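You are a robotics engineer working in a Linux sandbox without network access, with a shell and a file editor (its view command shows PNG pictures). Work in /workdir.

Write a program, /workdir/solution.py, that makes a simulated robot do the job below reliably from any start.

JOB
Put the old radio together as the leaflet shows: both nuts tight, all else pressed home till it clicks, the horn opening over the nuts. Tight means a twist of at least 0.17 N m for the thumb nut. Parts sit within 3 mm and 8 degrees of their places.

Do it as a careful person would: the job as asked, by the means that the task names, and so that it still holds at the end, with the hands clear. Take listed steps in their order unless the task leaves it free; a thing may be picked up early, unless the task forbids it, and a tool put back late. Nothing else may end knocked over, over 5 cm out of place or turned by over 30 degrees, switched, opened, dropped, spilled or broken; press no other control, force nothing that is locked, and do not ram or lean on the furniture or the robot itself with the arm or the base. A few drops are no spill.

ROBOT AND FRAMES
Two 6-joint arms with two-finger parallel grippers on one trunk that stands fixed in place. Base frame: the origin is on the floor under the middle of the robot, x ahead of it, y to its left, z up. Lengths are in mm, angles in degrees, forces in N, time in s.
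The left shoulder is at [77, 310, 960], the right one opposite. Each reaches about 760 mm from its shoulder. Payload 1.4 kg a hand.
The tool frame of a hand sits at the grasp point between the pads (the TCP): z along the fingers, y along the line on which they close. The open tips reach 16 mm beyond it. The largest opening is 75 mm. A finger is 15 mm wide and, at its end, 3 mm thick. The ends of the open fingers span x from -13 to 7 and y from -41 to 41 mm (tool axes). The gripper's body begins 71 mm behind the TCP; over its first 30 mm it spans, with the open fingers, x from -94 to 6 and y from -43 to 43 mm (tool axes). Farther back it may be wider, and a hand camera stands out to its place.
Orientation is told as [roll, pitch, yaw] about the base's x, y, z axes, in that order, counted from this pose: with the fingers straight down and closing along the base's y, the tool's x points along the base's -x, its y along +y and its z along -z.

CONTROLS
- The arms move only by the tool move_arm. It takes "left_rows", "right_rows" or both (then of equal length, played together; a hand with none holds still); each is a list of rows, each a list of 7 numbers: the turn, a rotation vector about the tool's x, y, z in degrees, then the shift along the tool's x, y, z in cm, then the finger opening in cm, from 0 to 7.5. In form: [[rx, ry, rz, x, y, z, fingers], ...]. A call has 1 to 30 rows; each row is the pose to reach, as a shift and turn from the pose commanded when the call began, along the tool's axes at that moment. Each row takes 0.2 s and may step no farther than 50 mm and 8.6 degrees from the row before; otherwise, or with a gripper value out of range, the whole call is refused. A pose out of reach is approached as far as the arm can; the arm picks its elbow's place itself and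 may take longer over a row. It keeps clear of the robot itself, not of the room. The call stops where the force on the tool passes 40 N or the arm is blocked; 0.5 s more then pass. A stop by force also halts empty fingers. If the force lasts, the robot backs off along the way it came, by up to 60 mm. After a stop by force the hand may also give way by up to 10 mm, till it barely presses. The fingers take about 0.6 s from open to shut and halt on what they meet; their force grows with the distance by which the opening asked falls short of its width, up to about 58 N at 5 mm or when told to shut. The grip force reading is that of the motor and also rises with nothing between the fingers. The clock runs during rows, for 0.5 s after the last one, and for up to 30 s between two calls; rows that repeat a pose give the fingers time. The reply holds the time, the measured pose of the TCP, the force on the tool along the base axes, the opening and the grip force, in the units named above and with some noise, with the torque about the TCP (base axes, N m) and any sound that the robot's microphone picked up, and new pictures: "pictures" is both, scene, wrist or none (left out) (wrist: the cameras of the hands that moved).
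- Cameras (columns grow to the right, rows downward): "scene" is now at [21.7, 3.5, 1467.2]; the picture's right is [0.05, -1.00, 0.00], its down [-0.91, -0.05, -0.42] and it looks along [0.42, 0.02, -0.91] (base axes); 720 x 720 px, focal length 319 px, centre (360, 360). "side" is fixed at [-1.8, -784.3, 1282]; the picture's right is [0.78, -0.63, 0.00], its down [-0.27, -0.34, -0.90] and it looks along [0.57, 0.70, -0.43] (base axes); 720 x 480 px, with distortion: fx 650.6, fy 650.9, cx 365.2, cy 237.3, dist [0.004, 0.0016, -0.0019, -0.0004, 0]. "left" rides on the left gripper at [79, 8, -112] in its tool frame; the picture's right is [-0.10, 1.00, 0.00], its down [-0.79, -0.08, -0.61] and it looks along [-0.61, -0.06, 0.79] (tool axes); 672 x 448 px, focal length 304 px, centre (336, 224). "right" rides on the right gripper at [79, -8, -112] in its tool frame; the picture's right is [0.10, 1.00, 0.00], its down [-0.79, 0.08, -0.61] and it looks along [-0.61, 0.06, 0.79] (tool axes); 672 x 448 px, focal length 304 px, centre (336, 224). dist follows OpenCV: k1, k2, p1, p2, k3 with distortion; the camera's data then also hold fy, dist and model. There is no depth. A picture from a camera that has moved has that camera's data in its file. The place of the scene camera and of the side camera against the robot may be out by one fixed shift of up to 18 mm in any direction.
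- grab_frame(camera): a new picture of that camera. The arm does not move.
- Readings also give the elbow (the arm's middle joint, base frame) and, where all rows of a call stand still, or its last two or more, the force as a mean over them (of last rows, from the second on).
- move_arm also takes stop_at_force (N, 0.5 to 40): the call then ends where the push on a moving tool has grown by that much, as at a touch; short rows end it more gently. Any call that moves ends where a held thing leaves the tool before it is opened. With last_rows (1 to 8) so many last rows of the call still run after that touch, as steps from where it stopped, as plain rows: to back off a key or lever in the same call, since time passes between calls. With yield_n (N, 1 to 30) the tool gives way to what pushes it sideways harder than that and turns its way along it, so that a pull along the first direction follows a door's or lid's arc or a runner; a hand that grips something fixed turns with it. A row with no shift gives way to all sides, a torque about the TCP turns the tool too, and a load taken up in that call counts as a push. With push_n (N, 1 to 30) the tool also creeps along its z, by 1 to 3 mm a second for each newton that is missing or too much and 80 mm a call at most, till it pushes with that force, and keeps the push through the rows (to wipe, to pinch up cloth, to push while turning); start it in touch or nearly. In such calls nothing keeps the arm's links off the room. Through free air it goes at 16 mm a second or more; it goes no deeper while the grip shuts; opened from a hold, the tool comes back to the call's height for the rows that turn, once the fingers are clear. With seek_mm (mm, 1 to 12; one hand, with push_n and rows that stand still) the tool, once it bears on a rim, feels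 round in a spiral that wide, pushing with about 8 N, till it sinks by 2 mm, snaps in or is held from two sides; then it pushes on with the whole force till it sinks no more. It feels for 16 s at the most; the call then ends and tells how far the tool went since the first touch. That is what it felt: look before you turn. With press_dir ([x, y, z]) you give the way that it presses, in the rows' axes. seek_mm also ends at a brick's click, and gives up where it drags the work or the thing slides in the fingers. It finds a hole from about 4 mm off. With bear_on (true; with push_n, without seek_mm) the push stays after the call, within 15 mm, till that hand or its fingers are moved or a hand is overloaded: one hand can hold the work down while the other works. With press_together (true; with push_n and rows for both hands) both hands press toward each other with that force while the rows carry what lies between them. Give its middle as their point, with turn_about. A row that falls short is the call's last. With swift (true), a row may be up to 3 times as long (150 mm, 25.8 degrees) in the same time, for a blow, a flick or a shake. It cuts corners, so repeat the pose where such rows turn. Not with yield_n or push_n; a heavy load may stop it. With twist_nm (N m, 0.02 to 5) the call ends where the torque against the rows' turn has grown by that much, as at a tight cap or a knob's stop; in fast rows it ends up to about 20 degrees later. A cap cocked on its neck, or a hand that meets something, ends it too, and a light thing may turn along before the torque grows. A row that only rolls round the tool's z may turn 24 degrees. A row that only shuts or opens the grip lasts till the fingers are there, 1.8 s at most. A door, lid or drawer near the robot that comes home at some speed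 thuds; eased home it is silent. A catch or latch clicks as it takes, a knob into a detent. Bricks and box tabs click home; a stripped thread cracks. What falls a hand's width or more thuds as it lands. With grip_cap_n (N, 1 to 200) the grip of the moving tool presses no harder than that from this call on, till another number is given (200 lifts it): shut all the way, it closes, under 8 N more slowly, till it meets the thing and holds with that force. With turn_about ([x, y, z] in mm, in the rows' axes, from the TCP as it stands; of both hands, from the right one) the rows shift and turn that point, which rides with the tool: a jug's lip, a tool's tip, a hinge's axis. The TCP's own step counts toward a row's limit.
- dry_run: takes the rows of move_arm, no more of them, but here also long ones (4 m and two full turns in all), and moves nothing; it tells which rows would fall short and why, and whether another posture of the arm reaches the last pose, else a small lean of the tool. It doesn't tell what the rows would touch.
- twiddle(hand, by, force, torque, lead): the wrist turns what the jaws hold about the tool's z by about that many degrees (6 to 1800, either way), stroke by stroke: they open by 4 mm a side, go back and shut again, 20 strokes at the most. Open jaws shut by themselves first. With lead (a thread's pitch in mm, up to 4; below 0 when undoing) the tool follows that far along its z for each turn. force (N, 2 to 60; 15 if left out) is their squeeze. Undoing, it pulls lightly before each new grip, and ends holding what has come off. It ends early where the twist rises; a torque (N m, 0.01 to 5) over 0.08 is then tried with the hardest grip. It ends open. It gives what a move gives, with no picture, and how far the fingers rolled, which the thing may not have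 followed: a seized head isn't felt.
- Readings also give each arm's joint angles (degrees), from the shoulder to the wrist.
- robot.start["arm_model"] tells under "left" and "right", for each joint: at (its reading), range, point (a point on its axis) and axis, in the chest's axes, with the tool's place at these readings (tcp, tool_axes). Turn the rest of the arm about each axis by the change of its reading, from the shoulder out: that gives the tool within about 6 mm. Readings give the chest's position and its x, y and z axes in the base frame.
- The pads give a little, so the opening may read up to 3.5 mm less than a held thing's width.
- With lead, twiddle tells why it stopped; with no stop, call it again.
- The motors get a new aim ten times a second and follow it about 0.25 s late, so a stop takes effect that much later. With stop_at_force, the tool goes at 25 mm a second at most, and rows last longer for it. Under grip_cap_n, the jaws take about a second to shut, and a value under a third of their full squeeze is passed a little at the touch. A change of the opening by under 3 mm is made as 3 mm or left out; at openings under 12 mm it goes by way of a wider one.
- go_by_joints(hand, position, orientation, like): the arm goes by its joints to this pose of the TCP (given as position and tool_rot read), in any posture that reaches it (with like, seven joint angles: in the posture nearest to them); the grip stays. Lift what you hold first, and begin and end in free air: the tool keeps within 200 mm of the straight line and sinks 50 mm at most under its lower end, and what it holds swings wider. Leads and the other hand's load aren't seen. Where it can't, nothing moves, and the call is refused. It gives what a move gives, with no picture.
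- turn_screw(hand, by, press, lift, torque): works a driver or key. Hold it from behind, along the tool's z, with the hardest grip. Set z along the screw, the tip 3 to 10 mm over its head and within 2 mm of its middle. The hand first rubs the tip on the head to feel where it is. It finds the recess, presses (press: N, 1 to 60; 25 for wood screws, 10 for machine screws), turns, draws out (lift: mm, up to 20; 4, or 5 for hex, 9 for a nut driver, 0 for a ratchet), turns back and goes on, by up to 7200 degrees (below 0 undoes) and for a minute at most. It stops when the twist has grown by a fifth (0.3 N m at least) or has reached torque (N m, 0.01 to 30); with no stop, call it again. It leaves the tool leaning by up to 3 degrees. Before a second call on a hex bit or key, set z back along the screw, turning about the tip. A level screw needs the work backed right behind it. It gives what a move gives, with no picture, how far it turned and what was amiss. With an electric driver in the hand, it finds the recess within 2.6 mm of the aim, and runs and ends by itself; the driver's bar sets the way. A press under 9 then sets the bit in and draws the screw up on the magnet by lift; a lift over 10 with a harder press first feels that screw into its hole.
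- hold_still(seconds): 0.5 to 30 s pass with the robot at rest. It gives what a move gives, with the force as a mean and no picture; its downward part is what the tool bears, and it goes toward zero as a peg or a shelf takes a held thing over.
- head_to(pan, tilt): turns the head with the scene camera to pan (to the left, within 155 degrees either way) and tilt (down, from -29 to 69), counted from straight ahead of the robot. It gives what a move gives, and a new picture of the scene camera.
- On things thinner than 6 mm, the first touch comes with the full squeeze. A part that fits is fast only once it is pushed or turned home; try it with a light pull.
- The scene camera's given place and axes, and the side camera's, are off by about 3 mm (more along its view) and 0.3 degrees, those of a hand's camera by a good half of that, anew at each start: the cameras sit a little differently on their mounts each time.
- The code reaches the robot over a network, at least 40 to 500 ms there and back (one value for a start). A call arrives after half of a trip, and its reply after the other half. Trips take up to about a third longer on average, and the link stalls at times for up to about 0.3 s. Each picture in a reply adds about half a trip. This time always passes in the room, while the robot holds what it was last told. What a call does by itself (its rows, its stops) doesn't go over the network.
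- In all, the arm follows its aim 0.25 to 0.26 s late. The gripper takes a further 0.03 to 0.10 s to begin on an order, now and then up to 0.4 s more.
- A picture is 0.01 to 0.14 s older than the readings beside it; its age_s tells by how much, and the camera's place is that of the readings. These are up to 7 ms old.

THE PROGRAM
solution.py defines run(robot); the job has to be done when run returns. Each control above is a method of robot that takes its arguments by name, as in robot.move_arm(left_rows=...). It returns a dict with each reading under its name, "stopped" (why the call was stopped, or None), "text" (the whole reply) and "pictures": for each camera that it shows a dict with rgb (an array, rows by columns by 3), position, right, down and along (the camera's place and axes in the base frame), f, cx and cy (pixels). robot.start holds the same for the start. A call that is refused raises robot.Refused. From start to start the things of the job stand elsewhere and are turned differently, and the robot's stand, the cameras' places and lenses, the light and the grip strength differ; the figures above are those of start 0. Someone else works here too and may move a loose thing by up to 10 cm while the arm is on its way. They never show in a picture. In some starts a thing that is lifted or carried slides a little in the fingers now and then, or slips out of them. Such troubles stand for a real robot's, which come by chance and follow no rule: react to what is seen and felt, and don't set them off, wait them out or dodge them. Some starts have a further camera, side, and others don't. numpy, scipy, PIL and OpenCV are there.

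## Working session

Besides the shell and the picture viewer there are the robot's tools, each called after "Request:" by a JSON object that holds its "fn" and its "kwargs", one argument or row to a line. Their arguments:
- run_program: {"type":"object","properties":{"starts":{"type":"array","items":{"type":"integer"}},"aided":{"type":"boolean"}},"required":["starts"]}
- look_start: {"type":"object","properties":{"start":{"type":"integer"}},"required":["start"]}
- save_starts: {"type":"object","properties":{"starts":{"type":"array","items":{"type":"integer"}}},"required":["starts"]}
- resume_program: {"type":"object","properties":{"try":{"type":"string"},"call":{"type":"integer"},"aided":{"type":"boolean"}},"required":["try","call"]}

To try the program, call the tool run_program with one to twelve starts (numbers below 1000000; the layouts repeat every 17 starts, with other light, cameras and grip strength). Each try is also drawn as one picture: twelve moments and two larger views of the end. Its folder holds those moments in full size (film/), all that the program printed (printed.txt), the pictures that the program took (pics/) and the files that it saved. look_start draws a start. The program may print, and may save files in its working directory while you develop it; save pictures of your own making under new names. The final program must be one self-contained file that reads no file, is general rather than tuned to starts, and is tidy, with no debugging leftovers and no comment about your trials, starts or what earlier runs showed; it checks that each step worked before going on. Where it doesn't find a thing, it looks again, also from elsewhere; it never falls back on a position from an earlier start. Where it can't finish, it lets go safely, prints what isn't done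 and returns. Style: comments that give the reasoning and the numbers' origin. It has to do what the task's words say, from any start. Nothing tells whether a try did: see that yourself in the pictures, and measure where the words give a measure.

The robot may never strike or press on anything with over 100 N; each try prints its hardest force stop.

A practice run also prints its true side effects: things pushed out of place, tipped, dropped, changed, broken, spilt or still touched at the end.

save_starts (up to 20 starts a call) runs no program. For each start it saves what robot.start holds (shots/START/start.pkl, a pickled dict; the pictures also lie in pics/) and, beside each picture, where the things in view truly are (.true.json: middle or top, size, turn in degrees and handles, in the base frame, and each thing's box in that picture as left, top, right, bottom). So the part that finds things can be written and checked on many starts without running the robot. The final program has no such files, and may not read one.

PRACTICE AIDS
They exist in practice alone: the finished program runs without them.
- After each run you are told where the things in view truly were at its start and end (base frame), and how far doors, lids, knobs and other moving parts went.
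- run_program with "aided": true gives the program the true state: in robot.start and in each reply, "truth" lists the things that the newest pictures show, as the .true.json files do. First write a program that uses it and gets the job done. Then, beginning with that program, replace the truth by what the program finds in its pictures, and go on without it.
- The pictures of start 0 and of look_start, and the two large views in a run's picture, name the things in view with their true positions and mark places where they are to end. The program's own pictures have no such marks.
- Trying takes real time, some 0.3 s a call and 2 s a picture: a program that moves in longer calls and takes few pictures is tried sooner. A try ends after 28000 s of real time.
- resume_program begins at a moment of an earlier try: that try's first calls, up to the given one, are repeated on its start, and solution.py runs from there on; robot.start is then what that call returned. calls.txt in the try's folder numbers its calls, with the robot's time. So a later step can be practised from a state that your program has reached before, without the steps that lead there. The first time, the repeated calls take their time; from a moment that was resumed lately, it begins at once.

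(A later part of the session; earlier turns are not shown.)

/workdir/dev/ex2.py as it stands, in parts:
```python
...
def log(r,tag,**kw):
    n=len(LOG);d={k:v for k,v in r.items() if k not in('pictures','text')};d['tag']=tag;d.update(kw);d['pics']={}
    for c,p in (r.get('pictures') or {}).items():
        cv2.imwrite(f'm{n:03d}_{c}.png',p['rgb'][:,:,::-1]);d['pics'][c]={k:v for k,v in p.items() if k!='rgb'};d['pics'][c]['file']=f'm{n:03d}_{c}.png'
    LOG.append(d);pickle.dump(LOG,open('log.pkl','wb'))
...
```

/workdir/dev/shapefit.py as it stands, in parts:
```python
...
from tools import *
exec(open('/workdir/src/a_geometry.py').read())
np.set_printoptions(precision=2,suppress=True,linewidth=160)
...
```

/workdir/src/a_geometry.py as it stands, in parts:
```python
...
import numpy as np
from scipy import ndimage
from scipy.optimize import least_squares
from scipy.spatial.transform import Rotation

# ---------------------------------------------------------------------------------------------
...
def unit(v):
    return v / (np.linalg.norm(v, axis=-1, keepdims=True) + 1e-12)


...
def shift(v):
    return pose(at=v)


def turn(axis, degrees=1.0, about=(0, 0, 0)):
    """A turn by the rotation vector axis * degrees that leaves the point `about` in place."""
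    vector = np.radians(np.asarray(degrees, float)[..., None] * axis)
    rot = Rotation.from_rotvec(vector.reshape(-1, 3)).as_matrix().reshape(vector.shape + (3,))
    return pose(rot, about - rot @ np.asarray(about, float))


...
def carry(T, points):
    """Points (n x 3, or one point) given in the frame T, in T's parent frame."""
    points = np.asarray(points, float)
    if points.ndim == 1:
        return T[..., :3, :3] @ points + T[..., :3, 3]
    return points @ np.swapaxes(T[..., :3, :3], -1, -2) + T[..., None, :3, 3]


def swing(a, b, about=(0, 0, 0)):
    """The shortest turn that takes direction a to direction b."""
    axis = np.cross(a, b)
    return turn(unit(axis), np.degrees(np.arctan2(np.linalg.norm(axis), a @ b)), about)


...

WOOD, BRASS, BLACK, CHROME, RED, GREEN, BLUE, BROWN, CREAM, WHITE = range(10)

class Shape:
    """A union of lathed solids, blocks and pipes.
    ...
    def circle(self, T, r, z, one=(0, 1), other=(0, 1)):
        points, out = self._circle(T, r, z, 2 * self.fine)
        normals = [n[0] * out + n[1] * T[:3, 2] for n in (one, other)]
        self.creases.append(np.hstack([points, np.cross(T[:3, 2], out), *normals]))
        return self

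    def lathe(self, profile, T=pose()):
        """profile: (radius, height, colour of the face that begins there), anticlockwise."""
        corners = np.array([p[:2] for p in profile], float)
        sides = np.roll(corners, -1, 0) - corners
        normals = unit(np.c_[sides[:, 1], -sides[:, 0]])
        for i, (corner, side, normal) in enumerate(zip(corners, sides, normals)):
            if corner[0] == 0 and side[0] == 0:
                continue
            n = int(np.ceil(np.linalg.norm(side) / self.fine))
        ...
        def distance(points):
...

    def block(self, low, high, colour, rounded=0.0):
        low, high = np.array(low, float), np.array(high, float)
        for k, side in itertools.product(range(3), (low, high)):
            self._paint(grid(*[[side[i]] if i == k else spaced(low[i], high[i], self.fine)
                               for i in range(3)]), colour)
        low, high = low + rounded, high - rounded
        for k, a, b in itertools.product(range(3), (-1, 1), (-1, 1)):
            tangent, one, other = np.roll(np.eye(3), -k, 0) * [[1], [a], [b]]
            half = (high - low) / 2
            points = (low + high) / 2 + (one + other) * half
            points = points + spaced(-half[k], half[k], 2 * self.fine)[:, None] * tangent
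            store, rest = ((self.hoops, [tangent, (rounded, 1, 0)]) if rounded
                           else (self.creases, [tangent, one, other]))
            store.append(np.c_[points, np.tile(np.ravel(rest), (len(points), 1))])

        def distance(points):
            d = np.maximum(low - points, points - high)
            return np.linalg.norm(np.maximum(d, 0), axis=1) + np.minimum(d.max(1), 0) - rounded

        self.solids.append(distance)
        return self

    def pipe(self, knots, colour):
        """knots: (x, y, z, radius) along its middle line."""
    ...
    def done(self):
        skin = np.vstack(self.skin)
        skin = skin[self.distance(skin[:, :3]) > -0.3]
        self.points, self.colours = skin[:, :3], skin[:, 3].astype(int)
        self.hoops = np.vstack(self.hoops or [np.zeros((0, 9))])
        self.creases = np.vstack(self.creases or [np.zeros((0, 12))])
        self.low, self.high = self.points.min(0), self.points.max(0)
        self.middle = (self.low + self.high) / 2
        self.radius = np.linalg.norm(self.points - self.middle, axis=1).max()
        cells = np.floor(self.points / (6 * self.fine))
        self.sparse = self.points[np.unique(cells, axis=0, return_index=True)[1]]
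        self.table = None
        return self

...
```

Request:
{"fn": "run_program", "kwargs": {
  "starts": [17,18,19,20,21,22,23,24,25],
  "aided": true
}}

```text
start 17: the program ran to its end; ended at 6 s after 3 calls; force stops 0; side effects: none; picture: runs/006_start17/film.png
truly, at the start (base frame, mm): radio cabinet middle [585.0, -40.0, 779.0], turned -90.0 degrees; brass link middle [391.0, -93.0, 749.0], turned -123.0 degrees; thumb nut middle [465.0, -296.0, 748.0], turned -105.0 degrees; thumb nut middle [455.0, -129.0, 748.0], turned 172.0 degrees; radio knob middle [400.0, -244.0, 751.0], turned 43.0 degrees; radio knob middle [491.0, -396.0, 751.0], turned 81.0 degrees; radio valve middle [426.0, 37.0, 757.0], turned 109.0 degrees; radio valve middle [632.0, 289.0, 757.0], turned -32.0 degrees; radio valve middle [557.0, 378.0, 757.0], turned 47.0 degrees; radio valve middle [466.0, 395.0, 757.0], turned 8.0 degrees; tuning coil middle [643.0, 210.0, 748.0], turned 50.0 degrees; tuning coil middle [432.0, 139.0, 748.0], turned -152.0 degrees; speaker horn middle [619.0, -394.0, 789.0], turned 13.0 degrees; coil holder middle [470.0, 245.0, 750.0], turned -90.0 degrees
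truly, at the end (base frame, mm): radio cabinet middle [585.0, -40.0, 779.0], turned -90.0 degrees; brass link middle [391.0, -93.0, 749.0], turned -123.0 degrees; thumb nut middle [465.0, -296.0, 748.0], turned -105.0 degrees; thumb nut middle [455.0, -129.0, 748.0], turned 172.0 degrees; radio knob middle [400.0, -244.0, 751.0], turned 43.0 degrees; radio knob middle [491.0, -396.0, 751.0], turned 81.0 degrees; radio valve middle [426.0, 37.0, 757.0], turned 109.0 degrees; radio valve middle [632.0, 289.0, 757.0], turned -32.0 degrees; radio valve middle [557.0, 378.0, 757.0], turned 47.0 degrees; radio valve middle [466.0, 395.0, 757.0], turned 8.0 degrees; tuning coil middle [643.0, 210.0, 748.0], turned 50.0 degrees; tuning coil middle [432.0, 139.0, 748.0], turned -152.0 degrees; speaker horn middle [619.0, -394.0, 789.0], turned 13.0 degrees

start 18: the program ran to its end; ended at 7 s after 3 calls; force stops 0; side effects: none; picture: runs/006_start18/film.png
truly, at the start (base frame, mm): radio cabinet middle [535.0, -40.0, 779.0], turned -90.0 degrees; brass link middle [376.0, -220.0, 749.0], turned 138.0 degrees; thumb nut middle [429.0, -310.0, 748.0], turned 24.0 degrees; thumb nut middle [374.0, -372.0, 748.0], turned -30.0 degrees; radio knob middle [439.0, -378.0, 751.0], turned -9.0 degrees; radio knob middle [534.0, -460.0, 751.0], turned 21.0 degrees; radio valve middle [549.0, 323.0, 756.0], turned -124.0 degrees; radio valve middle [609.0, 372.0, 756.0], turned -42.0 degrees; radio valve middle [545.0, 163.0, 757.0], turned -115.0 degrees; radio valve middle [329.0, 203.0, 757.0], turned -101.0 degrees; tuning coil middle [380.0, 21.0, 748.0], turned -112.0 degrees; tuning coil middle [509.0, 214.0, 758.0], turned -113.0 degrees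; speaker horn middle [564.0, -332.0, 841.0], turned -118.0 degrees; coil holder middle [430.0, 240.0, 750.0], turned -80.0 degrees
truly, at the end (base frame, mm): radio cabinet middle [535.0, -40.0, 779.0], turned -90.0 degrees; brass link middle [376.0, -220.0, 749.0], turned 138.0 degrees; thumb nut middle [429.0, -310.0, 748.0], turned 24.0 degrees; thumb nut middle [374.0, -372.0, 748.0], turned -30.0 degrees; radio knob middle [439.0, -378.0, 751.0], turned -9.0 degrees; radio knob middle [534.0, -460.0, 751.0], turned 21.0 degrees; radio valve middle [549.0, 323.0, 756.0], turned -124.0 degrees; radio valve middle [609.0, 372.0, 756.0], turned -42.0 degrees; radio valve middle [545.0, 163.0, 757.0], turned -115.0 degrees; radio valve middle [329.0, 203.0, 757.0], turned -101.0 degrees; tuning coil middle [380.0, 21.0, 748.0], turned -112.0 degrees; tuning coil middle [509.0, 214.0, 758.0], turned -113.0 degrees; speaker horn middle [564.0, -332.0, 841.0], turned -118.0 degrees

start 19: the program ran to its end; ended at 8 s after 3 calls; force stops 0; side effects: none; picture: runs/006_start19/film.png
truly, at the start (base frame, mm): radio cabinet middle [533.0, 34.0, 779.0], turned 88.0 degrees; brass link middle [384.0, -111.0, 749.0], turned 39.0 degrees; thumb nut middle [364.0, -177.0, 748.0], turned 101.0 degrees; thumb nut middle [439.0, -265.0, 748.0], turned 51.0 degrees; radio knob middle [376.0, 38.0, 751.0], turned -134.0 degrees; radio knob middle [388.0, -280.0, 751.0], turned -3.0 degrees; radio valve middle [608.0, 280.0, 783.0], turned -76.0 degrees; radio valve middle [515.0, 278.0, 757.0], turned -178.0 degrees; radio valve middle [372.0, 204.0, 757.0], turned 175.0 degrees; radio valve middle [555.0, 408.0, 757.0], turned -122.0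 degrees; tuning coil middle [358.0, 345.0, 748.0], turned -98.0 degrees; tuning coil middle [394.0, 123.0, 748.0], turned -24.0 degrees; speaker horn middle [583.0, -358.0, 789.0], turned 175.0 degrees; coil holder middle [420.0, 295.0, 750.0], turned -90.0 degrees
truly, at the end (base frame, mm): radio cabinet middle [533.0, 34.0, 779.0], turned 88.0 degrees; brass link middle [384.0, -111.0, 749.0], turned 39.0 degrees; thumb nut middle [364.0, -177.0, 748.0], turned 101.0 degrees; thumb nut middle [439.0, -265.0, 748.0], turned 51.0 degrees; radio knob middle [376.0, 38.0, 751.0], turned -134.0 degrees; radio knob middle [388.0, -280.0, 751.0], turned -3.0 degrees; radio valve middle [608.0, 280.0, 783.0], turned -76.0 degrees; radio valve middle [515.0, 278.0, 757.0], turned -178.0 degrees; radio valve middle [372.0, 204.0, 757.0], turned 175.0 degrees; radio valve middle [555.0, 408.0, 757.0], turned -122.0 degrees; tuning coil middle [358.0, 345.0, 748.0], turned -98.0 degrees; tuning coil middle [394.0, 123.0, 748.0], turned -24.0 degrees; speaker horn middle [583.0, -358.0, 789.0], turned 175.0 degrees; coil holder middle [420.0, 295.0, 750.0], turned -90.0 degrees

start 20: the program ran to its end; ended at 7 s after 3 calls; force stops 0; side effects: none; picture: runs/006_start20/film.png
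truly, at the start (base frame, mm): radio cabinet middle [536.0, -20.0, 779.0], turned -90.0 degrees; brass link middle [448.0, -253.0, 749.0], turned 37.0 degrees; thumb nut middle [381.0, -201.0, 748.0], turned -16.0 degrees; thumb nut middle [452.0, -355.0, 748.0], turned 131.0 degrees; radio knob middle [371.0, -67.0, 751.0], turned -130.0 degrees; radio knob middle [379.0, -287.0, 751.0], turned -81.0 degrees; radio valve middle [570.0, 262.0, 757.0], turned 27.0 degrees; radio valve middle [515.0, 448.0, 757.0], turned 11.0 degrees; radio valve middle [395.0, 144.0, 757.0], turned 96.0 degrees; radio valve middle [316.0, 277.0, 757.0], turned 48.0 degrees; tuning coil middle [492.0, 365.0, 748.0], turned 143.0 degrees; tuning coil middle [489.0, 262.0, 748.0], turned 139.0 degrees; speaker horn middle [555.0, -338.0, 841.0], turned -97.0 degrees; coil holder middle [420.0, 295.0, 750.0], turned -90.0 degrees
truly, at the end (base frame, mm): radio cabinet middle [536.0, -20.0, 779.0], turned -90.0 degrees; brass link middle [448.0, -253.0, 749.0], turned 37.0 degrees; thumb nut middle [381.0, -201.0, 748.0], turned -16.0 degrees; thumb nut middle [452.0, -355.0, 748.0], turned 131.0 degrees; radio knob middle [371.0, -67.0, 751.0], turned -130.0 degrees; radio knob middle [379.0, -287.0, 751.0], turned -81.0 degrees; radio valve middle [570.0, 262.0, 757.0], turned 27.0 degrees; radio valve middle [515.0, 448.0, 757.0], turned 11.0 degrees; radio valve middle [395.0, 144.0, 757.0], turned 96.0 degrees; radio valve middle [316.0, 277.0, 757.0], turned 48.0 degrees; tuning coil middle [492.0, 365.0, 748.0], turned 143.0 degrees; tuning coil middle [489.0, 262.0, 748.0], turned 139.0 degrees; speaker horn middle [555.0, -338.0, 841.0], turned -97.0 degrees; coil holder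 middle [420.0, 295.0, 750.0], turned -90.0 degrees

start 21: the program ran to its end; ended at 8 s after 3 calls; force stops 0; side effects: none; picture: runs/006_start21/film.png
truly, at the start (base frame, mm): radio cabinet middle [585.0, -90.0, 779.0], turned -90.0 degrees; brass link middle [425.0, -307.0, 749.0], turned 144.0 degrees; thumb nut middle [417.0, -423.0, 748.0], turned -55.0 degrees; thumb nut middle [386.0, -191.0, 748.0], turned -179.0 degrees; radio knob middle [414.0, -116.0, 751.0], turned -60.0 degrees; radio knob middle [475.0, -408.0, 751.0], turned -8.0 degrees; radio valve middle [522.0, 365.0, 757.0], turned 131.0 degrees; radio valve middle [648.0, 212.0, 757.0], turned -61.0 degrees; radio valve middle [641.0, 303.0, 757.0], turned 4.0 degrees; radio valve middle [430.0, 73.0, 757.0], turned -137.0 degrees; tuning coil middle [402.0, 211.0, 748.0], turned 65.0 degrees; tuning coil middle [418.0, -5.0, 748.0], turned -135.0 degrees; speaker horn middle [621.0, -399.0, 789.0], turned -74.0 degrees; coil holder middle [470.0, 195.0, 750.0], turned -90.0 degrees
truly, at the end (base frame, mm): radio cabinet middle [585.0, -90.0, 779.0], turned -90.0 degrees; brass link middle [425.0, -307.0, 749.0], turned 144.0 degrees; thumb nut middle [417.0, -423.0, 748.0], turned -55.0 degrees; thumb nut middle [386.0, -191.0, 748.0], turned -179.0 degrees; radio knob middle [414.0, -116.0, 751.0], turned -60.0 degrees; radio knob middle [475.0, -408.0, 751.0], turned -8.0 degrees; radio valve middle [522.0, 365.0, 757.0], turned 131.0 degrees; radio valve middle [648.0, 212.0, 757.0], turned -61.0 degrees; radio valve middle [641.0, 303.0, 757.0], turned 4.0 degrees; radio valve middle [430.0, 73.0, 757.0], turned -137.0 degrees; tuning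 coil middle [402.0, 211.0, 748.0], turned 65.0 degrees; tuning coil middle [418.0, -5.0, 748.0], turned -135.0 degrees; speaker horn middle [621.0, -399.0, 789.0], turned -74.0 degrees

start 22: the program ran to its end; ended at 7 s after 3 calls; force stops 0; side effects: none; picture: runs/006_start22/film.png
truly, at the start (base frame, mm): radio cabinet middle [535.0, -90.0, 779.0], turned -90.0 degrees; brass link middle [439.0, -372.0, 749.0], turned 122.0 degrees; thumb nut middle [392.0, -255.0, 748.0], turned 103.0 degrees; thumb nut middle [361.0, -300.0, 748.0], turned 97.0 degrees; radio knob middle [362.0, -489.0, 751.0], turned 42.0 degrees; radio knob middle [463.0, -532.0, 751.0], turned -4.0 degrees; radio valve middle [592.0, 156.0, 757.0], turned 19.0 degrees; radio valve middle [586.0, 292.0, 757.0], turned -124.0 degrees; radio valve middle [376.0, -118.0, 757.0], turned -69.0 degrees; radio valve middle [370.0, 341.0, 757.0], turned -2.0 degrees; tuning coil middle [476.0, 341.0, 748.0], turned -175.0 degrees; tuning coil middle [383.0, 23.0, 748.0], turned -158.0 degrees; speaker horn middle [571.0, -371.0, 841.0], turned -104.0 degrees; coil holder middle [420.0, 195.0, 750.0], turned -90.0 degrees
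truly, at the end (base frame, mm): radio cabinet middle [535.0, -90.0, 779.0], turned -90.0 degrees; brass link middle [439.0, -372.0, 749.0], turned 122.0 degrees; thumb nut middle [392.0, -255.0, 748.0], turned 103.0 degrees; thumb nut middle [361.0, -300.0, 748.0], turned 97.0 degrees; radio knob middle [362.0, -489.0, 751.0], turned 42.0 degrees; radio knob middle [463.0, -532.0, 751.0], turned -4.0 degrees; radio valve middle [592.0, 156.0, 757.0], turned 19.0 degrees; radio valve middle [586.0, 292.0, 757.0], turned -124.0 degrees; radio valve middle [376.0, -118.0, 757.0], turned -69.0 degrees; radio valve middle [370.0, 341.0, 757.0], turned -2.0 degrees; tuning coil middle [476.0, 341.0, 748.0], turned -175.0 degrees; tuning coil middle [383.0, 23.0, 748.0], turned -158.0 degrees; speaker horn middle [571.0, -371.0, 841.0], turned -104.0 degrees

start 23: the program ran to its end; ended at 7 s after 3 calls; force stops 0; side effects: none; picture: runs/006_start23/film.png
truly, at the start (base frame, mm): radio cabinet middle [535.0, -40.0, 779.0], turned -90.0 degrees; brass link middle [381.0, -191.0, 749.0], turned 171.0 degrees; thumb nut middle [387.0, -47.0, 748.0], turned -85.0 degrees; thumb nut middle [368.0, -282.0, 748.0], turned -75.0 degrees; radio knob middle [431.0, -282.0, 751.0], turned -95.0 degrees; radio knob middle [406.0, -421.0, 751.0], turned 54.0 degrees; radio valve middle [618.0, 204.0, 757.0], turned 76.0 degrees; radio valve middle [404.0, 95.0, 757.0], turned 49.0 degrees; radio valve middle [333.0, 302.0, 757.0], turned -159.0 degrees; radio valve middle [347.0, 177.0, 757.0], turned -106.0 degrees; tuning coil middle [555.0, 326.0, 748.0], turned -75.0 degrees; tuning coil middle [416.0, 375.0, 748.0], turned -75.0 degrees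; speaker horn middle [509.0, -380.0, 841.0], turned -89.0 degrees; coil holder middle [420.0, 245.0, 750.0], turned -90.0 degrees
truly, at the end (base frame, mm): radio cabinet middle [535.0, -40.0, 779.0], turned -90.0 degrees; brass link middle [381.0, -191.0, 749.0], turned 171.0 degrees; thumb nut middle [387.0, -47.0, 748.0], turned -85.0 degrees; thumb nut middle [368.0, -282.0, 748.0], turned -75.0 degrees; radio knob middle [431.0, -282.0, 751.0], turned -95.0 degrees; radio knob middle [406.0, -421.0, 751.0], turned 54.0 degrees; radio valve middle [618.0, 204.0, 757.0], turned 76.0 degrees; radio valve middle [404.0, 95.0, 757.0], turned 49.0 degrees; radio valve middle [333.0, 302.0, 757.0], turned -159.0 degrees; radio valve middle [347.0, 177.0, 757.0], turned -106.0 degrees; tuning coil middle [555.0, 326.0, 748.0], turned -75.0 degrees; tuning coil middle [416.0, 375.0, 748.0], turned -75.0 degrees; speaker horn middle [509.0, -380.0, 841.0], turned -89.0 degrees; coil holder middle [420.0, 245.0, 750.0], turned -90.0 degrees

start 24: the program ran to its end; ended at 7 s after 3 calls; force stops 0; side effects: none; picture: runs/006_start24/film.png
truly, at the start (base frame, mm): radio cabinet middle [586.0, 13.0, 779.0], turned -89.0 degrees; brass link middle [386.0, -116.0, 749.0], turned -97.0 degrees; thumb nut middle [654.0, -226.0, 748.0], turned 16.0 degrees; thumb nut middle [407.0, -330.0, 748.0], turned -11.0 degrees; radio knob middle [408.0, 58.0, 751.0], turned 45.0 degrees; radio knob middle [420.0, -278.0, 751.0], turned -141.0 degrees; radio valve middle [541.0, 440.0, 757.0], turned 35.0 degrees; radio valve middle [423.0, 138.0, 757.0], turned -18.0 degrees; radio valve middle [382.0, 319.0, 757.0], turned 28.0 degrees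; radio valve middle [441.0, 426.0, 757.0], turned 86.0 degrees; tuning coil middle [563.0, 294.0, 748.0], turned -120.0 degrees; tuning coil middle [413.0, 223.0, 748.0], turned -90.0 degrees; speaker horn middle [605.0, -375.0, 789.0], turned 139.0 degrees; coil holder middle [470.0, 295.0, 750.0], turned -90.0 degrees
truly, at the end (base frame, mm): radio cabinet middle [586.0, 13.0, 779.0], turned -89.0 degrees; brass link middle [386.0, -116.0, 749.0], turned -97.0 degrees; thumb nut middle [654.0, -226.0, 748.0], turned 16.0 degrees; thumb nut middle [407.0, -330.0, 748.0], turned -11.0 degrees; radio knob middle [408.0, 58.0, 751.0], turned 45.0 degrees; radio knob middle [420.0, -278.0, 751.0], turned -141.0 degrees; radio valve middle [541.0, 440.0, 757.0], turned 35.0 degrees; radio valve middle [423.0, 138.0, 757.0], turned -18.0 degrees; radio valve middle [382.0, 319.0, 757.0], turned 28.0 degrees; radio valve middle [441.0, 426.0, 757.0], turned 86.0 degrees; tuning coil middle [563.0, 294.0, 748.0], turned -120.0 degrees; tuning coil middle [413.0, 223.0, 748.0], turned -90.0 degrees; speaker horn middle [605.0, -375.0, 789.0], turned 139.0 degrees

start 25: the program crashed; ended at 0 s after 1 calls; force stops 0; side effects: none; picture: runs/006_start25/film.png
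truly, at the start (base frame, mm): radio cabinet middle [535.0, 10.0, 779.0], turned -90.0 degrees; brass link middle [373.0, 14.0, 749.0], turned -174.0 degrees; thumb nut middle [449.0, -330.0, 748.0], turned -177.0 degrees; thumb nut middle [363.0, -156.0, 748.0], turned -176.0 degrees; radio knob middle [352.0, -363.0, 751.0], turned 16.0 degrees; radio knob middle [412.0, -158.0, 751.0], turned 87.0 degrees; radio valve middle [424.0, 437.0, 757.0], turned 133.0 degrees; radio valve middle [395.0, -73.0, 757.0], turned -71.0 degrees; radio valve middle [360.0, 121.0, 757.0], turned -69.0 degrees; radio valve middle [571.0, 430.0, 757.0], turned 7.0 degrees; tuning coil middle [573.0, 311.0, 748.0], turned -90.0 degrees; tuning coil middle [340.0, 267.0, 748.0], turned 82.0 degrees; speaker horn middle [560.0, -384.0, 789.0], turned 158.0 degrees; coil holder middle [420.0, 295.0, 750.0], turned -90.0 degrees
truly, at the end (base frame, mm): radio cabinet middle [535.0, 10.0, 779.0], turned -90.0 degrees; brass link middle [373.0, 14.0, 749.0], turned -174.0 degrees; thumb nut middle [449.0, -330.0, 748.0], turned -177.0 degrees; thumb nut middle [363.0, -156.0, 748.0], turned -176.0 degrees; radio knob middle [352.0, -363.0, 751.0], turned 16.0 degrees; radio knob middle [412.0, -158.0, 751.0], turned 87.0 degrees; radio valve middle [424.0, 437.0, 757.0], turned 133.0 degrees; radio valve middle [395.0, -73.0, 757.0], turned -71.0 degrees; radio valve middle [360.0, 121.0, 757.0], turned -69.0 degrees; radio valve middle [571.0, 430.0, 757.0], turned 7.0 degrees; tuning coil middle [573.0, 311.0, 748.0], turned -90.0 degrees; tuning coil middle [340.0, 267.0, 748.0], turned 82.0 degrees; speaker horn middle [560.0, -384.0, 789.0], turned 158.0 degrees; coil holder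 middle [420.0, 295.0, 750.0], turned -90.0 degrees
Traceback (most recent call last):
  File "solution.py", line 91, in run
    for h in A: A[h].goq(np.array([55*SIDE[h],0,90,80,0,0.]))
                ~~~~~~~~^^^^^^^^^^^^^^^^^^^^^^^^^^^^^^^^^^^^^
  File "solution.py", line 66, in goq
    s.last=s.r.move_arm(**{s.h+'_rows':rows},**kw)
           ~~~~~~~~~~~~^^^^^^^^^^^^^^^^^^^^^^^^^^^
Refused: 7.51 is not a number from 0 to 7.5
```

```bash
cd /workdir && sed -i 's/s.gap=s.last\[hand+._finger_gap.\]/s.gap=75/' solution.py dev/ex2.py && grep -n "s.gap=75" solution.py; ls -la --time-style=full-iso runs/006_start*/printed.txt runs/006_start*/m000_left.png runs/006_start*/film.png | awk '{print $7,$9}' | sort | cut -c1-8,19-; python -c "import mujoco" 
```

```text
56:        s.cp,s.cR=s.pose(); s.gap=75
00:00:00 runs/006_start17/film.png
00:00:00 runs/006_start18/film.png
00:00:00 runs/006_start19/film.png
00:00:00 runs/006_start20/film.png
00:00:00 runs/006_start21/film.png
00:00:00 runs/006_start22/film.png
00:00:00 runs/006_start23/film.png
00:00:00 runs/006_start24/film.png
00:00:00 runs/006_start25/film.png
14:34:28 runs/006_start24/printed.txt
14:34:28 runs/006_start21/printed.txt
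14:34:28 runs/006_start18/printed.txt
14:34:29 runs/006_start25/m000_left.png
14:34:29 runs/006_start24/m000_left.png
14:34:29 runs/006_start21/m000_left.png
14:34:29 runs/006_start25/printed.txt
14:34:29 runs/006_start18/m000_left.png
14:35:07 runs/006_start19/printed.txt
14:35:07 runs/006_start19/m000_left.png
14:35:07 runs/006_start20/printed.txt
14:35:07 runs/006_start22/printed.txt
14:35:08 runs/006_start20/m000_left.png
14:35:08 runs/006_start22/m000_left.png
14:35:11 runs/006_start17/printed.txt
14:35:11 runs/006_start17/m000_left.png
14:35:50 runs/006_start23/printed.txt
14:35:50 runs/006_start23/m000_left.png
```

Request:
{"fn": "run_program", "kwargs": {
  "starts": [25,26,28,29,31,33],
  "aided": true
}}

```text
start 25: the program ran to its end; ended at 7 s after 3 calls; force stops 0; side effects: none; picture: runs/007_start25/film.png
truly, at the start (base frame, mm): radio cabinet middle [535.0, 10.0, 779.0], turned -90.0 degrees; brass link middle [373.0, 14.0, 749.0], turned -174.0 degrees; thumb nut middle [449.0, -330.0, 748.0], turned -177.0 degrees; thumb nut middle [363.0, -156.0, 748.0], turned -176.0 degrees; radio knob middle [352.0, -363.0, 751.0], turned 16.0 degrees; radio knob middle [412.0, -158.0, 751.0], turned 87.0 degrees; radio valve middle [424.0, 437.0, 757.0], turned 133.0 degrees; radio valve middle [395.0, -73.0, 757.0], turned -71.0 degrees; radio valve middle [360.0, 121.0, 757.0], turned -69.0 degrees; radio valve middle [571.0, 430.0, 757.0], turned 7.0 degrees; tuning coil middle [573.0, 311.0, 748.0], turned -90.0 degrees; tuning coil middle [340.0, 267.0, 748.0], turned 82.0 degrees; speaker horn middle [560.0, -384.0, 789.0], turned 158.0 degrees; coil holder middle [420.0, 295.0, 750.0], turned -90.0 degrees
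truly, at the end (base frame, mm): radio cabinet middle [535.0, 10.0, 779.0], turned -90.0 degrees; brass link middle [373.0, 14.0, 749.0], turned -174.0 degrees; thumb nut middle [449.0, -330.0, 748.0], turned -177.0 degrees; thumb nut middle [363.0, -156.0, 748.0], turned -176.0 degrees; radio knob middle [352.0, -363.0, 751.0], turned 16.0 degrees; radio knob middle [412.0, -158.0, 751.0], turned 87.0 degrees; radio valve middle [424.0, 437.0, 757.0], turned 133.0 degrees; radio valve middle [395.0, -73.0, 757.0], turned -71.0 degrees; radio valve middle [360.0, 121.0, 757.0], turned -69.0 degrees; radio valve middle [571.0, 430.0, 757.0], turned 7.0 degrees; tuning coil middle [573.0, 311.0, 748.0], turned -90.0 degrees; tuning coil middle [340.0, 267.0, 748.0], turned 82.0 degrees; speaker horn middle [560.0, -384.0, 789.0], turned 158.0 degrees; coil holder middle [420.0, 295.0, 750.0], turned -90.0 degrees

start 26: the program ran to its end; ended at 8 s after 3 calls; force stops 0; side effects: none; picture: runs/007_start26/film.png
truly, at the start (base frame, mm): radio cabinet middle [534.0, -13.0, 779.0], turned -89.0 degrees; brass link middle [438.0, -306.0, 749.0], turned -132.0 degrees; thumb nut middle [400.0, 49.0, 748.0], turned 100.0 degrees; thumb nut middle [365.0, -28.0, 748.0], turned 162.0 degrees; radio knob middle [376.0, -121.0, 751.0], turned -45.0 degrees; radio knob middle [454.0, -408.0, 751.0], turned -45.0 degrees; radio valve middle [517.0, 345.0, 757.0], turned 146.0 degrees; radio valve middle [558.0, 262.0, 757.0], turned -99.0 degrees; radio valve middle [348.0, 286.0, 757.0], turned -107.0 degrees; radio valve middle [338.0, 134.0, 757.0], turned 165.0 degrees; tuning coil middle [448.0, 433.0, 748.0], turned 80.0 degrees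; tuning coil middle [611.0, 260.0, 748.0], turned 57.0 degrees; speaker horn middle [585.0, -293.0, 841.0], turned -115.0 degrees; coil holder middle [420.0, 295.0, 750.0], turned -90.0 degrees
truly, at the end (base frame, mm): radio cabinet middle [534.0, -13.0, 779.0], turned -89.0 degrees; brass link middle [438.0, -306.0, 749.0], turned -132.0 degrees; thumb nut middle [400.0, 49.0, 748.0], turned 100.0 degrees; thumb nut middle [365.0, -28.0, 748.0], turned 162.0 degrees; radio knob middle [376.0, -121.0, 751.0], turned -45.0 degrees; radio knob middle [454.0, -408.0, 751.0], turned -45.0 degrees; radio valve middle [517.0, 345.0, 757.0], turned 146.0 degrees; radio valve middle [558.0, 262.0, 757.0], turned -99.0 degrees; radio valve middle [348.0, 286.0, 757.0], turned -107.0 degrees; radio valve middle [338.0, 134.0, 757.0], turned 165.0 degrees; tuning coil middle [448.0, 433.0, 748.0], turned 80.0 degrees; tuning coil middle [611.0, 260.0, 748.0], turned 57.0 degrees; speaker horn middle [585.0, -293.0, 841.0], turned -115.0 degrees; coil holder middle [420.0, 295.0, 750.0], turned -90.0 degrees

start 28: the program ran to its end; ended at 6 s after 3 calls; force stops 0; side effects: none; picture: runs/007_start28/film.png
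truly, at the start (base frame, mm): radio cabinet middle [585.0, 60.0, 779.0], turned -90.0 degrees; brass link middle [567.0, -196.0, 749.0], turned 160.0 degrees; thumb nut middle [415.0, 57.0, 748.0], turned 31.0 degrees; thumb nut middle [440.0, -65.0, 748.0], turned -102.0 degrees; radio knob middle [431.0, -249.0, 751.0], turned -61.0 degrees; radio knob middle [388.0, -160.0, 751.0], turned -99.0 degrees; radio valve middle [379.0, 325.0, 757.0], turned -15.0 degrees; radio valve middle [441.0, 491.0, 757.0], turned 163.0 degrees; radio valve middle [432.0, 125.0, 756.0], turned -159.0 degrees; radio valve middle [625.0, 311.0, 757.0], turned 108.0 degrees; tuning coil middle [468.0, 239.0, 755.0], turned 61.0 degrees; tuning coil middle [434.0, 191.0, 748.0], turned -118.0 degrees; speaker horn middle [608.0, -344.0, 789.0], turned 0.0 degrees; coil holder middle [470.0, 345.0, 750.0], turned -90.0 degrees
truly, at the end (base frame, mm): radio cabinet middle [585.0, 60.0, 779.0], turned -90.0 degrees; brass link middle [567.0, -196.0, 749.0], turned 160.0 degrees; thumb nut middle [415.0, 57.0, 748.0], turned 31.0 degrees; thumb nut middle [440.0, -65.0, 748.0], turned -102.0 degrees; radio knob middle [431.0, -249.0, 751.0], turned -61.0 degrees; radio knob middle [388.0, -160.0, 751.0], turned -99.0 degrees; radio valve middle [379.0, 325.0, 757.0], turned -15.0 degrees; radio valve middle [441.0, 491.0, 757.0], turned 163.0 degrees; radio valve middle [432.0, 125.0, 756.0], turned -159.0 degrees; radio valve middle [625.0, 311.0, 757.0], turned 108.0 degrees; tuning coil middle [468.0, 239.0, 755.0], turned 61.0 degrees; tuning coil middle [434.0, 191.0, 748.0], turned -118.0 degrees; speaker horn middle [608.0, -344.0, 789.0], turned 0.0 degrees; coil holder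 middle [470.0, 345.0, 750.0], turned -90.0 degrees

start 29: the program ran to its end; ended at 8 s after 3 calls; force stops 0; side effects: none; picture: runs/007_start29/film.png
truly, at the start (base frame, mm): radio cabinet middle [535.0, -90.0, 779.0], turned -90.0 degrees; brass link middle [499.0, -493.0, 749.0], turned -144.0 degrees; thumb nut middle [358.0, -284.0, 748.0], turned -96.0 degrees; thumb nut middle [421.0, -337.0, 748.0], turned -7.0 degrees; radio knob middle [353.0, -456.0, 751.0], turned 60.0 degrees; radio knob middle [368.0, -111.0, 751.0], turned 51.0 degrees; radio valve middle [510.0, 175.0, 757.0], turned 54.0 degrees; radio valve middle [595.0, 134.0, 757.0], turned -68.0 degrees; radio valve middle [379.0, 2.0, 757.0], turned -135.0 degrees; radio valve middle [572.0, 354.0, 757.0], turned 48.0 degrees; tuning coil middle [387.0, -199.0, 748.0], turned -108.0 degrees; tuning coil middle [414.0, 307.0, 748.0], turned 71.0 degrees; speaker horn middle [517.0, -374.0, 789.0], turned -86.0 degrees; coil holder middle [420.0, 195.0, 750.0], turned -90.0 degrees
truly, at the end (base frame, mm): radio cabinet middle [535.0, -90.0, 779.0], turned -90.0 degrees; brass link middle [499.0, -493.0, 749.0], turned -144.0 degrees; thumb nut middle [358.0, -284.0, 748.0], turned -96.0 degrees; thumb nut middle [421.0, -337.0, 748.0], turned -7.0 degrees; radio knob middle [353.0, -456.0, 751.0], turned 60.0 degrees; radio knob middle [368.0, -111.0, 751.0], turned 51.0 degrees; radio valve middle [510.0, 175.0, 757.0], turned 54.0 degrees; radio valve middle [595.0, 134.0, 757.0], turned -68.0 degrees; radio valve middle [379.0, 2.0, 757.0], turned -135.0 degrees; radio valve middle [572.0, 354.0, 757.0], turned 48.0 degrees; tuning coil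 middle [387.0, -199.0, 748.0], turned -108.0 degrees; tuning coil middle [414.0, 307.0, 748.0], turned 71.0 degrees; speaker horn middle [517.0, -374.0, 789.0], turned -86.0 degrees

start 31: the program ran to its end; ended at 7 s after 3 calls; force stops 0; side effects: none; picture: runs/007_start31/film.png
truly, at the start (base frame, mm): radio cabinet middle [535.0, 60.0, 779.0], turned -90.0 degrees; brass link middle [466.0, -184.0, 749.0], turned -38.0 degrees; thumb nut middle [375.0, -333.0, 748.0], turned 59.0 degrees; thumb nut middle [361.0, 0.0, 748.0], turned 175.0 degrees; radio knob middle [368.0, 91.0, 751.0], turned -123.0 degrees; radio knob middle [363.0, -108.0, 751.0], turned 122.0 degrees; radio valve middle [607.0, 350.0, 756.0], turned -15.0 degrees; radio valve middle [488.0, 470.0, 757.0], turned 90.0 degrees; radio valve middle [367.0, 208.0, 757.0], turned -129.0 degrees; radio valve middle [600.0, 276.0, 756.0], turned -58.0 degrees; tuning coil middle [322.0, 324.0, 748.0], turned 76.0 degrees; tuning coil middle [517.0, 388.0, 748.0], turned 1.0 degrees; speaker horn middle [532.0, -257.0, 789.0], turned 27.0 degrees; coil holder middle [434.0, 338.0, 750.0], turned -78.0 degrees
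truly, at the end (base frame, mm): radio cabinet middle [535.0, 60.0, 779.0], turned -90.0 degrees; brass link middle [466.0, -184.0, 749.0], turned -38.0 degrees; thumb nut middle [375.0, -333.0, 748.0], turned 59.0 degrees; thumb nut middle [361.0, 0.0, 748.0], turned 175.0 degrees; radio knob middle [368.0, 91.0, 751.0], turned -123.0 degrees; radio knob middle [363.0, -108.0, 751.0], turned 122.0 degrees; radio valve middle [607.0, 350.0, 756.0], turned -15.0 degrees; radio valve middle [488.0, 470.0, 757.0], turned 90.0 degrees; radio valve middle [367.0, 208.0, 757.0], turned -129.0 degrees; radio valve middle [600.0, 276.0, 756.0], turned -58.0 degrees; tuning coil middle [322.0, 324.0, 748.0], turned 76.0 degrees; tuning coil middle [517.0, 388.0, 748.0], turned 1.0 degrees; speaker horn middle [532.0, -257.0, 789.0], turned 27.0 degrees; coil holder middle [434.0, 338.0, 750.0], turned -78.0 degrees

start 33: the program ran to its end; ended at 6 s after 3 calls; force stops 0; side effects: none; picture: runs/007_start33/film.png
truly, at the start (base frame, mm): radio cabinet middle [535.0, 10.0, 779.0], turned -90.0 degrees; brass link middle [373.0, -64.0, 749.0], turned -95.0 degrees; thumb nut middle [360.0, -232.0, 748.0], turned -17.0 degrees; thumb nut middle [459.0, -304.0, 748.0], turned -122.0 degrees; radio knob middle [466.0, -221.0, 751.0], turned 19.0 degrees; radio knob middle [407.0, -364.0, 751.0], turned -7.0 degrees; radio valve middle [602.0, 311.0, 757.0], turned -122.0 degrees; radio valve middle [472.0, 453.0, 757.0], turned 110.0 degrees; radio valve middle [568.0, 423.0, 757.0], turned -32.0 degrees; radio valve middle [378.0, 101.0, 757.0], turned 50.0 degrees; tuning coil middle [346.0, 339.0, 748.0], turned -90.0 degrees; tuning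 coil middle [387.0, 178.0, 748.0], turned 177.0 degrees; speaker horn middle [570.0, -282.0, 841.0], turned -101.0 degrees; coil holder middle [420.0, 295.0, 750.0], turned -90.0 degrees
truly, at the end (base frame, mm): radio cabinet middle [535.0, 10.0, 779.0], turned -90.0 degrees; brass link middle [373.0, -64.0, 749.0], turned -95.0 degrees; thumb nut middle [360.0, -232.0, 748.0], turned -17.0 degrees; thumb nut middle [459.0, -304.0, 748.0], turned -122.0 degrees; radio knob middle [466.0, -221.0, 751.0], turned 19.0 degrees; radio knob middle [407.0, -364.0, 751.0], turned -7.0 degrees; radio valve middle [602.0, 311.0, 757.0], turned -122.0 degrees; radio valve middle [472.0, 453.0, 757.0], turned 110.0 degrees; radio valve middle [568.0, 423.0, 757.0], turned -32.0 degrees; radio valve middle [378.0, 101.0, 757.0], turned 50.0 degrees; tuning coil middle [346.0, 339.0, 748.0], turned -90.0 degrees; tuning coil middle [387.0, 178.0, 748.0], turned 177.0 degrees; speaker horn middle [570.0, -282.0, 841.0], turned -101.0 degrees; coil holder middle [420.0, 295.0, 750.0], turned -90.0 degrees
```

```bash
cd /workdir
python - <<'E'
s=open('src/a_geometry.py').read()
s=s.replace("from scipy.optimize import least_squares\n","from scipy.optimize import least_squares\nfrom scipy.spatial import ConvexHull\n")
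s=s.replace("from scipy import ndimage\n","from numpy.lib.stride_tricks import sliding_window_view\nfrom scipy import ndimage\n")
s=s.replace("WOOD, BRASS, BLACK, CHROME, RED, GREEN, BLUE, BROWN, CREAM, WHITE = range(10)","WOOD, BRASS, BLACK, CHROME, RED, GREEN, BLUE, BROWN, CREAM, WHITE, PINE = range(11)")
s=s.replace('''    def lathe(self, profile''','''    def ring(self, centre, inner, outer, colour):
        """A ring painted on a level face."""
        for skin in self.skin:
            r = np.linalg.norm(skin[:, :3] - centre, axis=1)
            skin[(inner <= r) & (r <= outer), 3] = colour
        for r in (inner, outer):
            if r:
                self.circle(shift(centre), r, 0)
        return self

    def lathe(self, profile''')
s=s.replace("def block(self, low, high, colour, rounded=0.0):","def block(self, low, high, colour, rounded=0.0, edged=True):")
s=s.replace('''            store.append(np.c_[points, np.tile(np.ravel(rest), (len(points), 1))])''','''            if edged:
                store.append(np.c_[points, np.tile(np.ravel(rest), (len(points), 1))])''')
s=s.replace('''        self.hoops = np.vstack(self.hoops or''','''        self.normals = unit(np.stack([self.distance(self.points + d) - self.distance(self.points - d)
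                                      for d in 0.2 * np.eye(3)], 1))
        self.hoops = np.vstack(self.hoops or''')
open('src/a_geometry.py','w').write(s)
E
cat > src/b_models.py <<'E'


# ---------------------------------------------------------------------------------------------
# The radio. Its sizes were measured in hand-camera pictures.
# The cabinet's frame lies in the middle of its panel: x toward the valves, y toward the coils.
# A part's frame lies at the end that goes in first, with z along the way that it comes out.
# ---------------------------------------------------------------------------------------------

PANEL_HEIGHT = 64
VALVE_SOCKETS = [(42, 135), (42, 75), (42, 15), (42, -45)]
HORN_SOCKET = (40, -122)
COIL_SOCKETS = [(-42, 140), (-42, 92)]
DIALS = [(-42, 35), (-42, -30)]
STUDS = [(-42, -89), (-42, -147)]


def cabinet_shape():
    shape = Shape(2).block((-80, -170, -12), (80, 170, 0), BLACK)
    shape.block((-89, -179, -PANEL_HEIGHT), (89, 179, -12), BROWN, edged=False)
    for at, colour in zip(VALVE_SOCKETS, (RED, WHITE, BRASS, WHITE)):
        shape.ring((*at, 0), 13.6, 21.2, colour)
    shape.ring((*HORN_SOCKET, 0), 21, 26.2, BRASS)
    for ((x, y), colour), pin in itertools.product(zip(COIL_SOCKETS, (GREEN, BLUE)), (-9, 9)):
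        shape.ring((x + pin, y, 0), 2.7, 7.6, colour)
    for at, radius, colour in zip(DIALS, (22.1, 14.2), (BROWN, CREAM)):
        shape.ring((*at, 0), 0, radius, colour)
    for at in DIALS + STUDS:
        shape.lathe([(0, 0, BRASS), (3, 0, BRASS), (3, 12, BRASS), (0, 13, BRASS)], shift((*at, 0)))
    for at in STUDS:
        shape.lathe([(0, 0, BRASS), (7, 0, BRASS), (7, 2, BRASS), (0, 2, BRASS)], shift((*at, 0)))
    return shape.done()


def link_shape():
    shape = Shape().block((-38, -8.9, 0), (38, 8.9, 2), BRASS)
    shape.block((-7.9, -6.9, 2), (7.9, 6.9, 17.6), BLACK, rounded=1.5)
    return shape.ring((-29, 0, 2), 0, 4, BLACK).ring((29, 0, 2), 0, 4, BLACK).done()


def nut_shape():
    return Shape().lathe([(0, 0, BRASS), (6, 0, BRASS), (6, 5, BRASS), (12.3, 5, BRASS),
                          (12.3, 17, BRASS), (3, 17, BLACK), (0, 17, BLACK)]).done()


def knob_shape(skirt, colour):
    return Shape().lathe([(0, 0, colour), (skirt, 0, colour), (skirt, 2.7, colour),
                          (12.4, 3.5, colour), (12.4, 20.3, colour), (11, 23, colour),
                          (7, 23, BRASS), (0, 23, BRASS)]).done()


def valve_shape(colour):
    bulb = [(12.3, 22.4), (16.5, 40), (16.5, 57.6), (10.8, 69.3), (10.8, 81.5), (7, 86.2), (0, 87)]
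    return Shape().lathe([(0, 0, BLACK), (12.8, 0, BLACK), (12.8, 22.3, colour)]
                         + [(r, z, colour) for r, z in bulb]).done()


def coil_shape(colour):
    shape = Shape().block((-8, -16, 11.5), (8, 16, 27.4), BLACK, rounded=1.5)
    shape.lathe([(14, -7, colour), (25.5, -7, colour), (25.5, 7, colour), (14, 7, colour)],
                shift((0, 0, 51)) @ turn(Y, 90))
    for y in (-9, 9):
        shape.lathe([(0, 0, BRASS), (1.4, 0.6, BRASS), (2, 2, BRASS), (2, 12.5, BRASS),
                     (0, 12.5, BRASS)], shift((0, y, 0)))
    return shape.done()


def horn_shape():
    """The bell opens along x."""
    shape = Shape(2).lathe([(0, 0, BRASS), (19.6, 0, BRASS), (19.6, 26.4, BRASS), (0, 26.4, BRASS)])
    shape.pipe([(0, 0, 26, 6.8), (0, 0, 58, 7.2), (-36, 0, 96, 8.7), (-36, 0, 141, 10.7),
                (-21, 0, 147, 11.4)], BLACK)
    bell = shift((0, 0, 147)) @ turn(Y, 90)
    shape.lathe([(0, -21, BLACK), (11.4, -21, BLACK), (15.3, 5, BLACK), (26.6, 25, BLACK),
                 (41.5, 40, BLACK), (55, 51, BLACK), (0, 51, BLACK)], bell)
    return shape.done()


def pinches(width, middle, closing, in_tool=(0, 0, 4), cost=0.0):
    """The grips that close along `closing` on the part's point `middle`, from every side.

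    That point comes to lie at `in_tool`. Each row: the tool's pose in the part, width, cost.
    """
    frame = shift(middle) @ swing(Y, unit(np.array(closing) + [1e-6, 0, 0]))
    tools = frame @ turn(Y, np.arange(0, 360, 10)) @ shift(-np.array(in_tool))
    return [(T, width, cost) for T in tools]


def around(axis, start, degrees):
    return [carry(turn(axis, d), start) for d in degrees]


class Kind:
    """A sort of part: its shape, how it may lie on the table and how it may be gripped.

    fold:  how many turns about its z leave it looking the same (24 stands for round).
    downs: for each way that it may lie, roughly which of its directions points down.
    """

    def __init__(self, name, shape, colour, fold, downs, grips=()):
        self.name, self.shape, self.colour, self.round = name, shape, colour, fold == 24
        self.spins = turn(Z, np.arange(fold) * 360 / fold)
        faces = ConvexHull(shape.points).equations
        self.rests = []
        for down in downs:
            # It settles on the face of its hull that lies that way from its middle.
            depth = -(faces[:, :3] @ shape.middle + faces[:, 3])
            face = np.argmax(faces[:, :3] @ np.array(down, float) / depth)
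            tilt = swing(unit(faces[face, :3] + [1e-6, 0, 0]), -Z)
            self.rests.append(shift(depth[face] * Z) @ tilt @ shift(-shape.middle))
        if grips:
            self.grips, self.widths, self.costs = map(np.array, zip(*grips))

    def lying(self, at, step, rests=None):
        """Its poses on the table at `at`, turned in steps of so many degrees."""
        poses = []
        for rest in self.rests if rests is None else rests:
            span = 360 / len(self.spins) if abs(rest[2, 2]) > 0.99 else 360
            poses += list(shift(at) @ turn(Z, np.arange(0, span, step)) @ rest)
        return np.array(poses)


# Low parts are taken with the very tips, so that these stay 3 mm clear of what lies below.
TIPS = (2, 0, 9)


def valve_kind(name, colour):
    return Kind(name, valve_shape(colour), colour, 24, [(1, 0, -0.5), -Z], pinches(33, (0, 0, 49), Y))


def knob_kind(name, skirt, colour):
    return Kind(name, knob_shape(skirt, colour), colour, 24, [-Z, Z, X],
                pinches(24.8, (0, 0, 14), Y, TIPS))


def coil_kind(name, colour):
    grips = pinches(16, (0, 0, 21), X, TIPS, 0.5) + pinches(14, (0, 0, 70), X, cost=0.5)
    for slant in (-40, -20, 0, 20, 40):
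        grips += pinches(51, (0, 0, 51), carry(turn(X, slant), Y), (2, 0, 10), abs(slant) / 60)
    return Kind(name, coil_shape(colour), colour, 2, [X, Y], grips)


def horn_kind():
    grips = []
    for closing in around(Z, Y, range(0, 360, 15)):
        grips += pinches(14, (0, 0, 44), closing, (-2, 0, 2))
        grips += pinches(19.5, (-36, 0, 118), closing, (-4, 0, -2), 0.5)
    return Kind("horn", horn_shape(), BRASS, 1, [(1, 0, 0.4), (-0.03, 0, -1), Y, -Y], grips)


CABINET = cabinet_shape()
HOLDER = Kind("coil holder", Shape(2).block((-35, -60, 0), (35, 60, 20), PINE).done(), PINE, 2, [-Z])
LINK = Kind("link", link_shape(), BRASS, 2, [-Z, Y, (0.3, 0, 1)],
            pinches(13.8, (0, 0, 12.5), Y, TIPS) + pinches(15.8, (0, 0, 12.5), X, TIPS))
NUT = Kind("thumb nut", nut_shape(), BRASS, 24, [-Z, Z, (1, 0, 0.1)],
           pinches(24.6, (0, 0, 12), Y, TIPS))
BROWN_KNOB, CREAM_KNOB = knob_kind("brown knob", 24, BROWN), knob_kind("cream knob", 16, CREAM)
RED_VALVE, GOLD_VALVE = valve_kind("red valve", RED), valve_kind("gold valve", BRASS)
SILVER_VALVE = valve_kind("silver valve", CHROME)
GREEN_COIL, BLUE_COIL = coil_kind("green coil", GREEN), coil_kind("blue coil", BLUE)
HORN = horn_kind()
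PARTS = [LINK, NUT, NUT, BROWN_KNOB, CREAM_KNOB, RED_VALVE, SILVER_VALVE, GOLD_VALVE, SILVER_VALVE,
         GREEN_COIL, BLUE_COIL, HORN]
E
cat > dev/lib.py <<'E'
import sys,glob,pickle,time,os
sys.path.insert(0,'/workdir/dev')
for _f in sorted(glob.glob('/workdir/src/[a-y]_*.py')): exec(compile(open(_f).read(),_f,'exec'))
np.set_printoptions(precision=2,suppress=True,linewidth=170)
def loadlog(d):
    L=pickle.load(open(d+'/log.pkl','rb'))
    for e in L:
        for c,p in e['pics'].items(): p['path']=d+'/'+p['file']
    return L
def withrgb(p): return dict(p,rgb=cv2.imread(p['path'])[:,:,::-1].copy())
def tile(ims,cols,out='/workdir/v/a.png'):
    H=max(i.shape[0] for i in ims);W=max(i.shape[1] for i in ims)
    ims=[cv2.copyMakeBorder(np.ascontiguousarray(i),0,H-i.shape[0],0,W-i.shape[1],0) for i in ims]
    while len(ims)%cols: ims.append(ims[0]*0)
    cv2.imwrite(out,np.vstack([np.hstack(ims[i:i+cols]) for i in range(0,len(ims),cols)])[:,:,::-1])
E
time python -c "
exec(open('dev/lib.py').read())
for k in [HOLDER]+PARTS: print(k.name,len(k.shape.points),[(r[2,:3].round(2).tolist(),round(carry(r,k.shape.middle)[2],1)) for r in k.rests])
print(len(CABINET.points))
ims=[]
for d in sorted(glob.glob('runs/00[67]_*'))[:7]:
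    L=loadlog(d)
    if len(L)>3: ims.append(cv2.resize(withrgb(L[3]['pics']['scene'])['rgb'][260:460,110:610],None,fx=1.6,fy=1.6,interpolation=cv2.INTER_CUBIC))
tile(ims[:6],2)
"
```

```text
coil holder 6526 [([-0.0, 0.0, 1.0], np.float64(10.0))]
link 5100 [([-0.0, 0.0, 1.0], np.float64(8.8)), ([-0.0, -0.99, -0.13], np.float64(8.0)), ([-0.0, 0.0, -1.0], np.float64(8.8))]
thumb nut 2130 [([-0.0, 0.0, 1.0], np.float64(8.5)), ([-0.0, 0.0, -1.0], np.float64(8.5)), ([-1.0, 0.04, 0.0], np.float64(12.3))]
thumb nut 2130 [([-0.0, 0.0, 1.0], np.float64(8.5)), ([-0.0, 0.0, -1.0], np.float64(8.5)), ([-1.0, 0.04, 0.0], np.float64(12.3))]
brown knob 5599 [([-0.0, 0.0, 1.0], np.float64(11.5)), ([-0.0, 0.0, -1.0], np.float64(11.5)), ([-0.85, 0.02, -0.53], np.float64(15.4))]
cream knob 3436 [([-0.0, 0.0, 1.0], np.float64(11.5)), ([-0.0, 0.0, -1.0], np.float64(11.5)), ([-0.98, -0.03, -0.2], np.float64(13.8))]
red valve 8634 [([-1.0, -0.03, 0.09], np.float64(16.7)), ([-0.0, 0.0, 1.0], np.float64(43.5))]
silver valve 8634 [([-1.0, -0.03, 0.09], np.float64(16.7)), ([-0.0, 0.0, 1.0], np.float64(43.5))]
gold valve 8634 [([-1.0, -0.03, 0.09], np.float64(16.7)), ([-0.0, 0.0, 1.0], np.float64(43.5))]
silver valve 8634 [([-1.0, -0.03, 0.09], np.float64(16.7)), ([-0.0, 0.0, 1.0], np.float64(43.5))]
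green coil 9023 [([-1.0, 0.0, -0.02], np.float64(7.8)), ([-0.0, -0.97, 0.25], np.float64(22.3))]
blue coil 9023 [([-1.0, 0.0, -0.02], np.float64(7.8)), ([-0.0, -0.97, 0.25], np.float64(22.3))]
horn 9690 [([-1.0, 0.0, 0.0], np.float64(48.8)), ([-0.0, 0.0, 1.0], np.float64(100.6)), ([0.44, -0.9, 0.05], np.float64(25.5)), ([0.44, 0.9, 0.05], np.float64(25.5))]
78738
real	0m2.233s
user	0m2.272s
sys	0m0.270s
```

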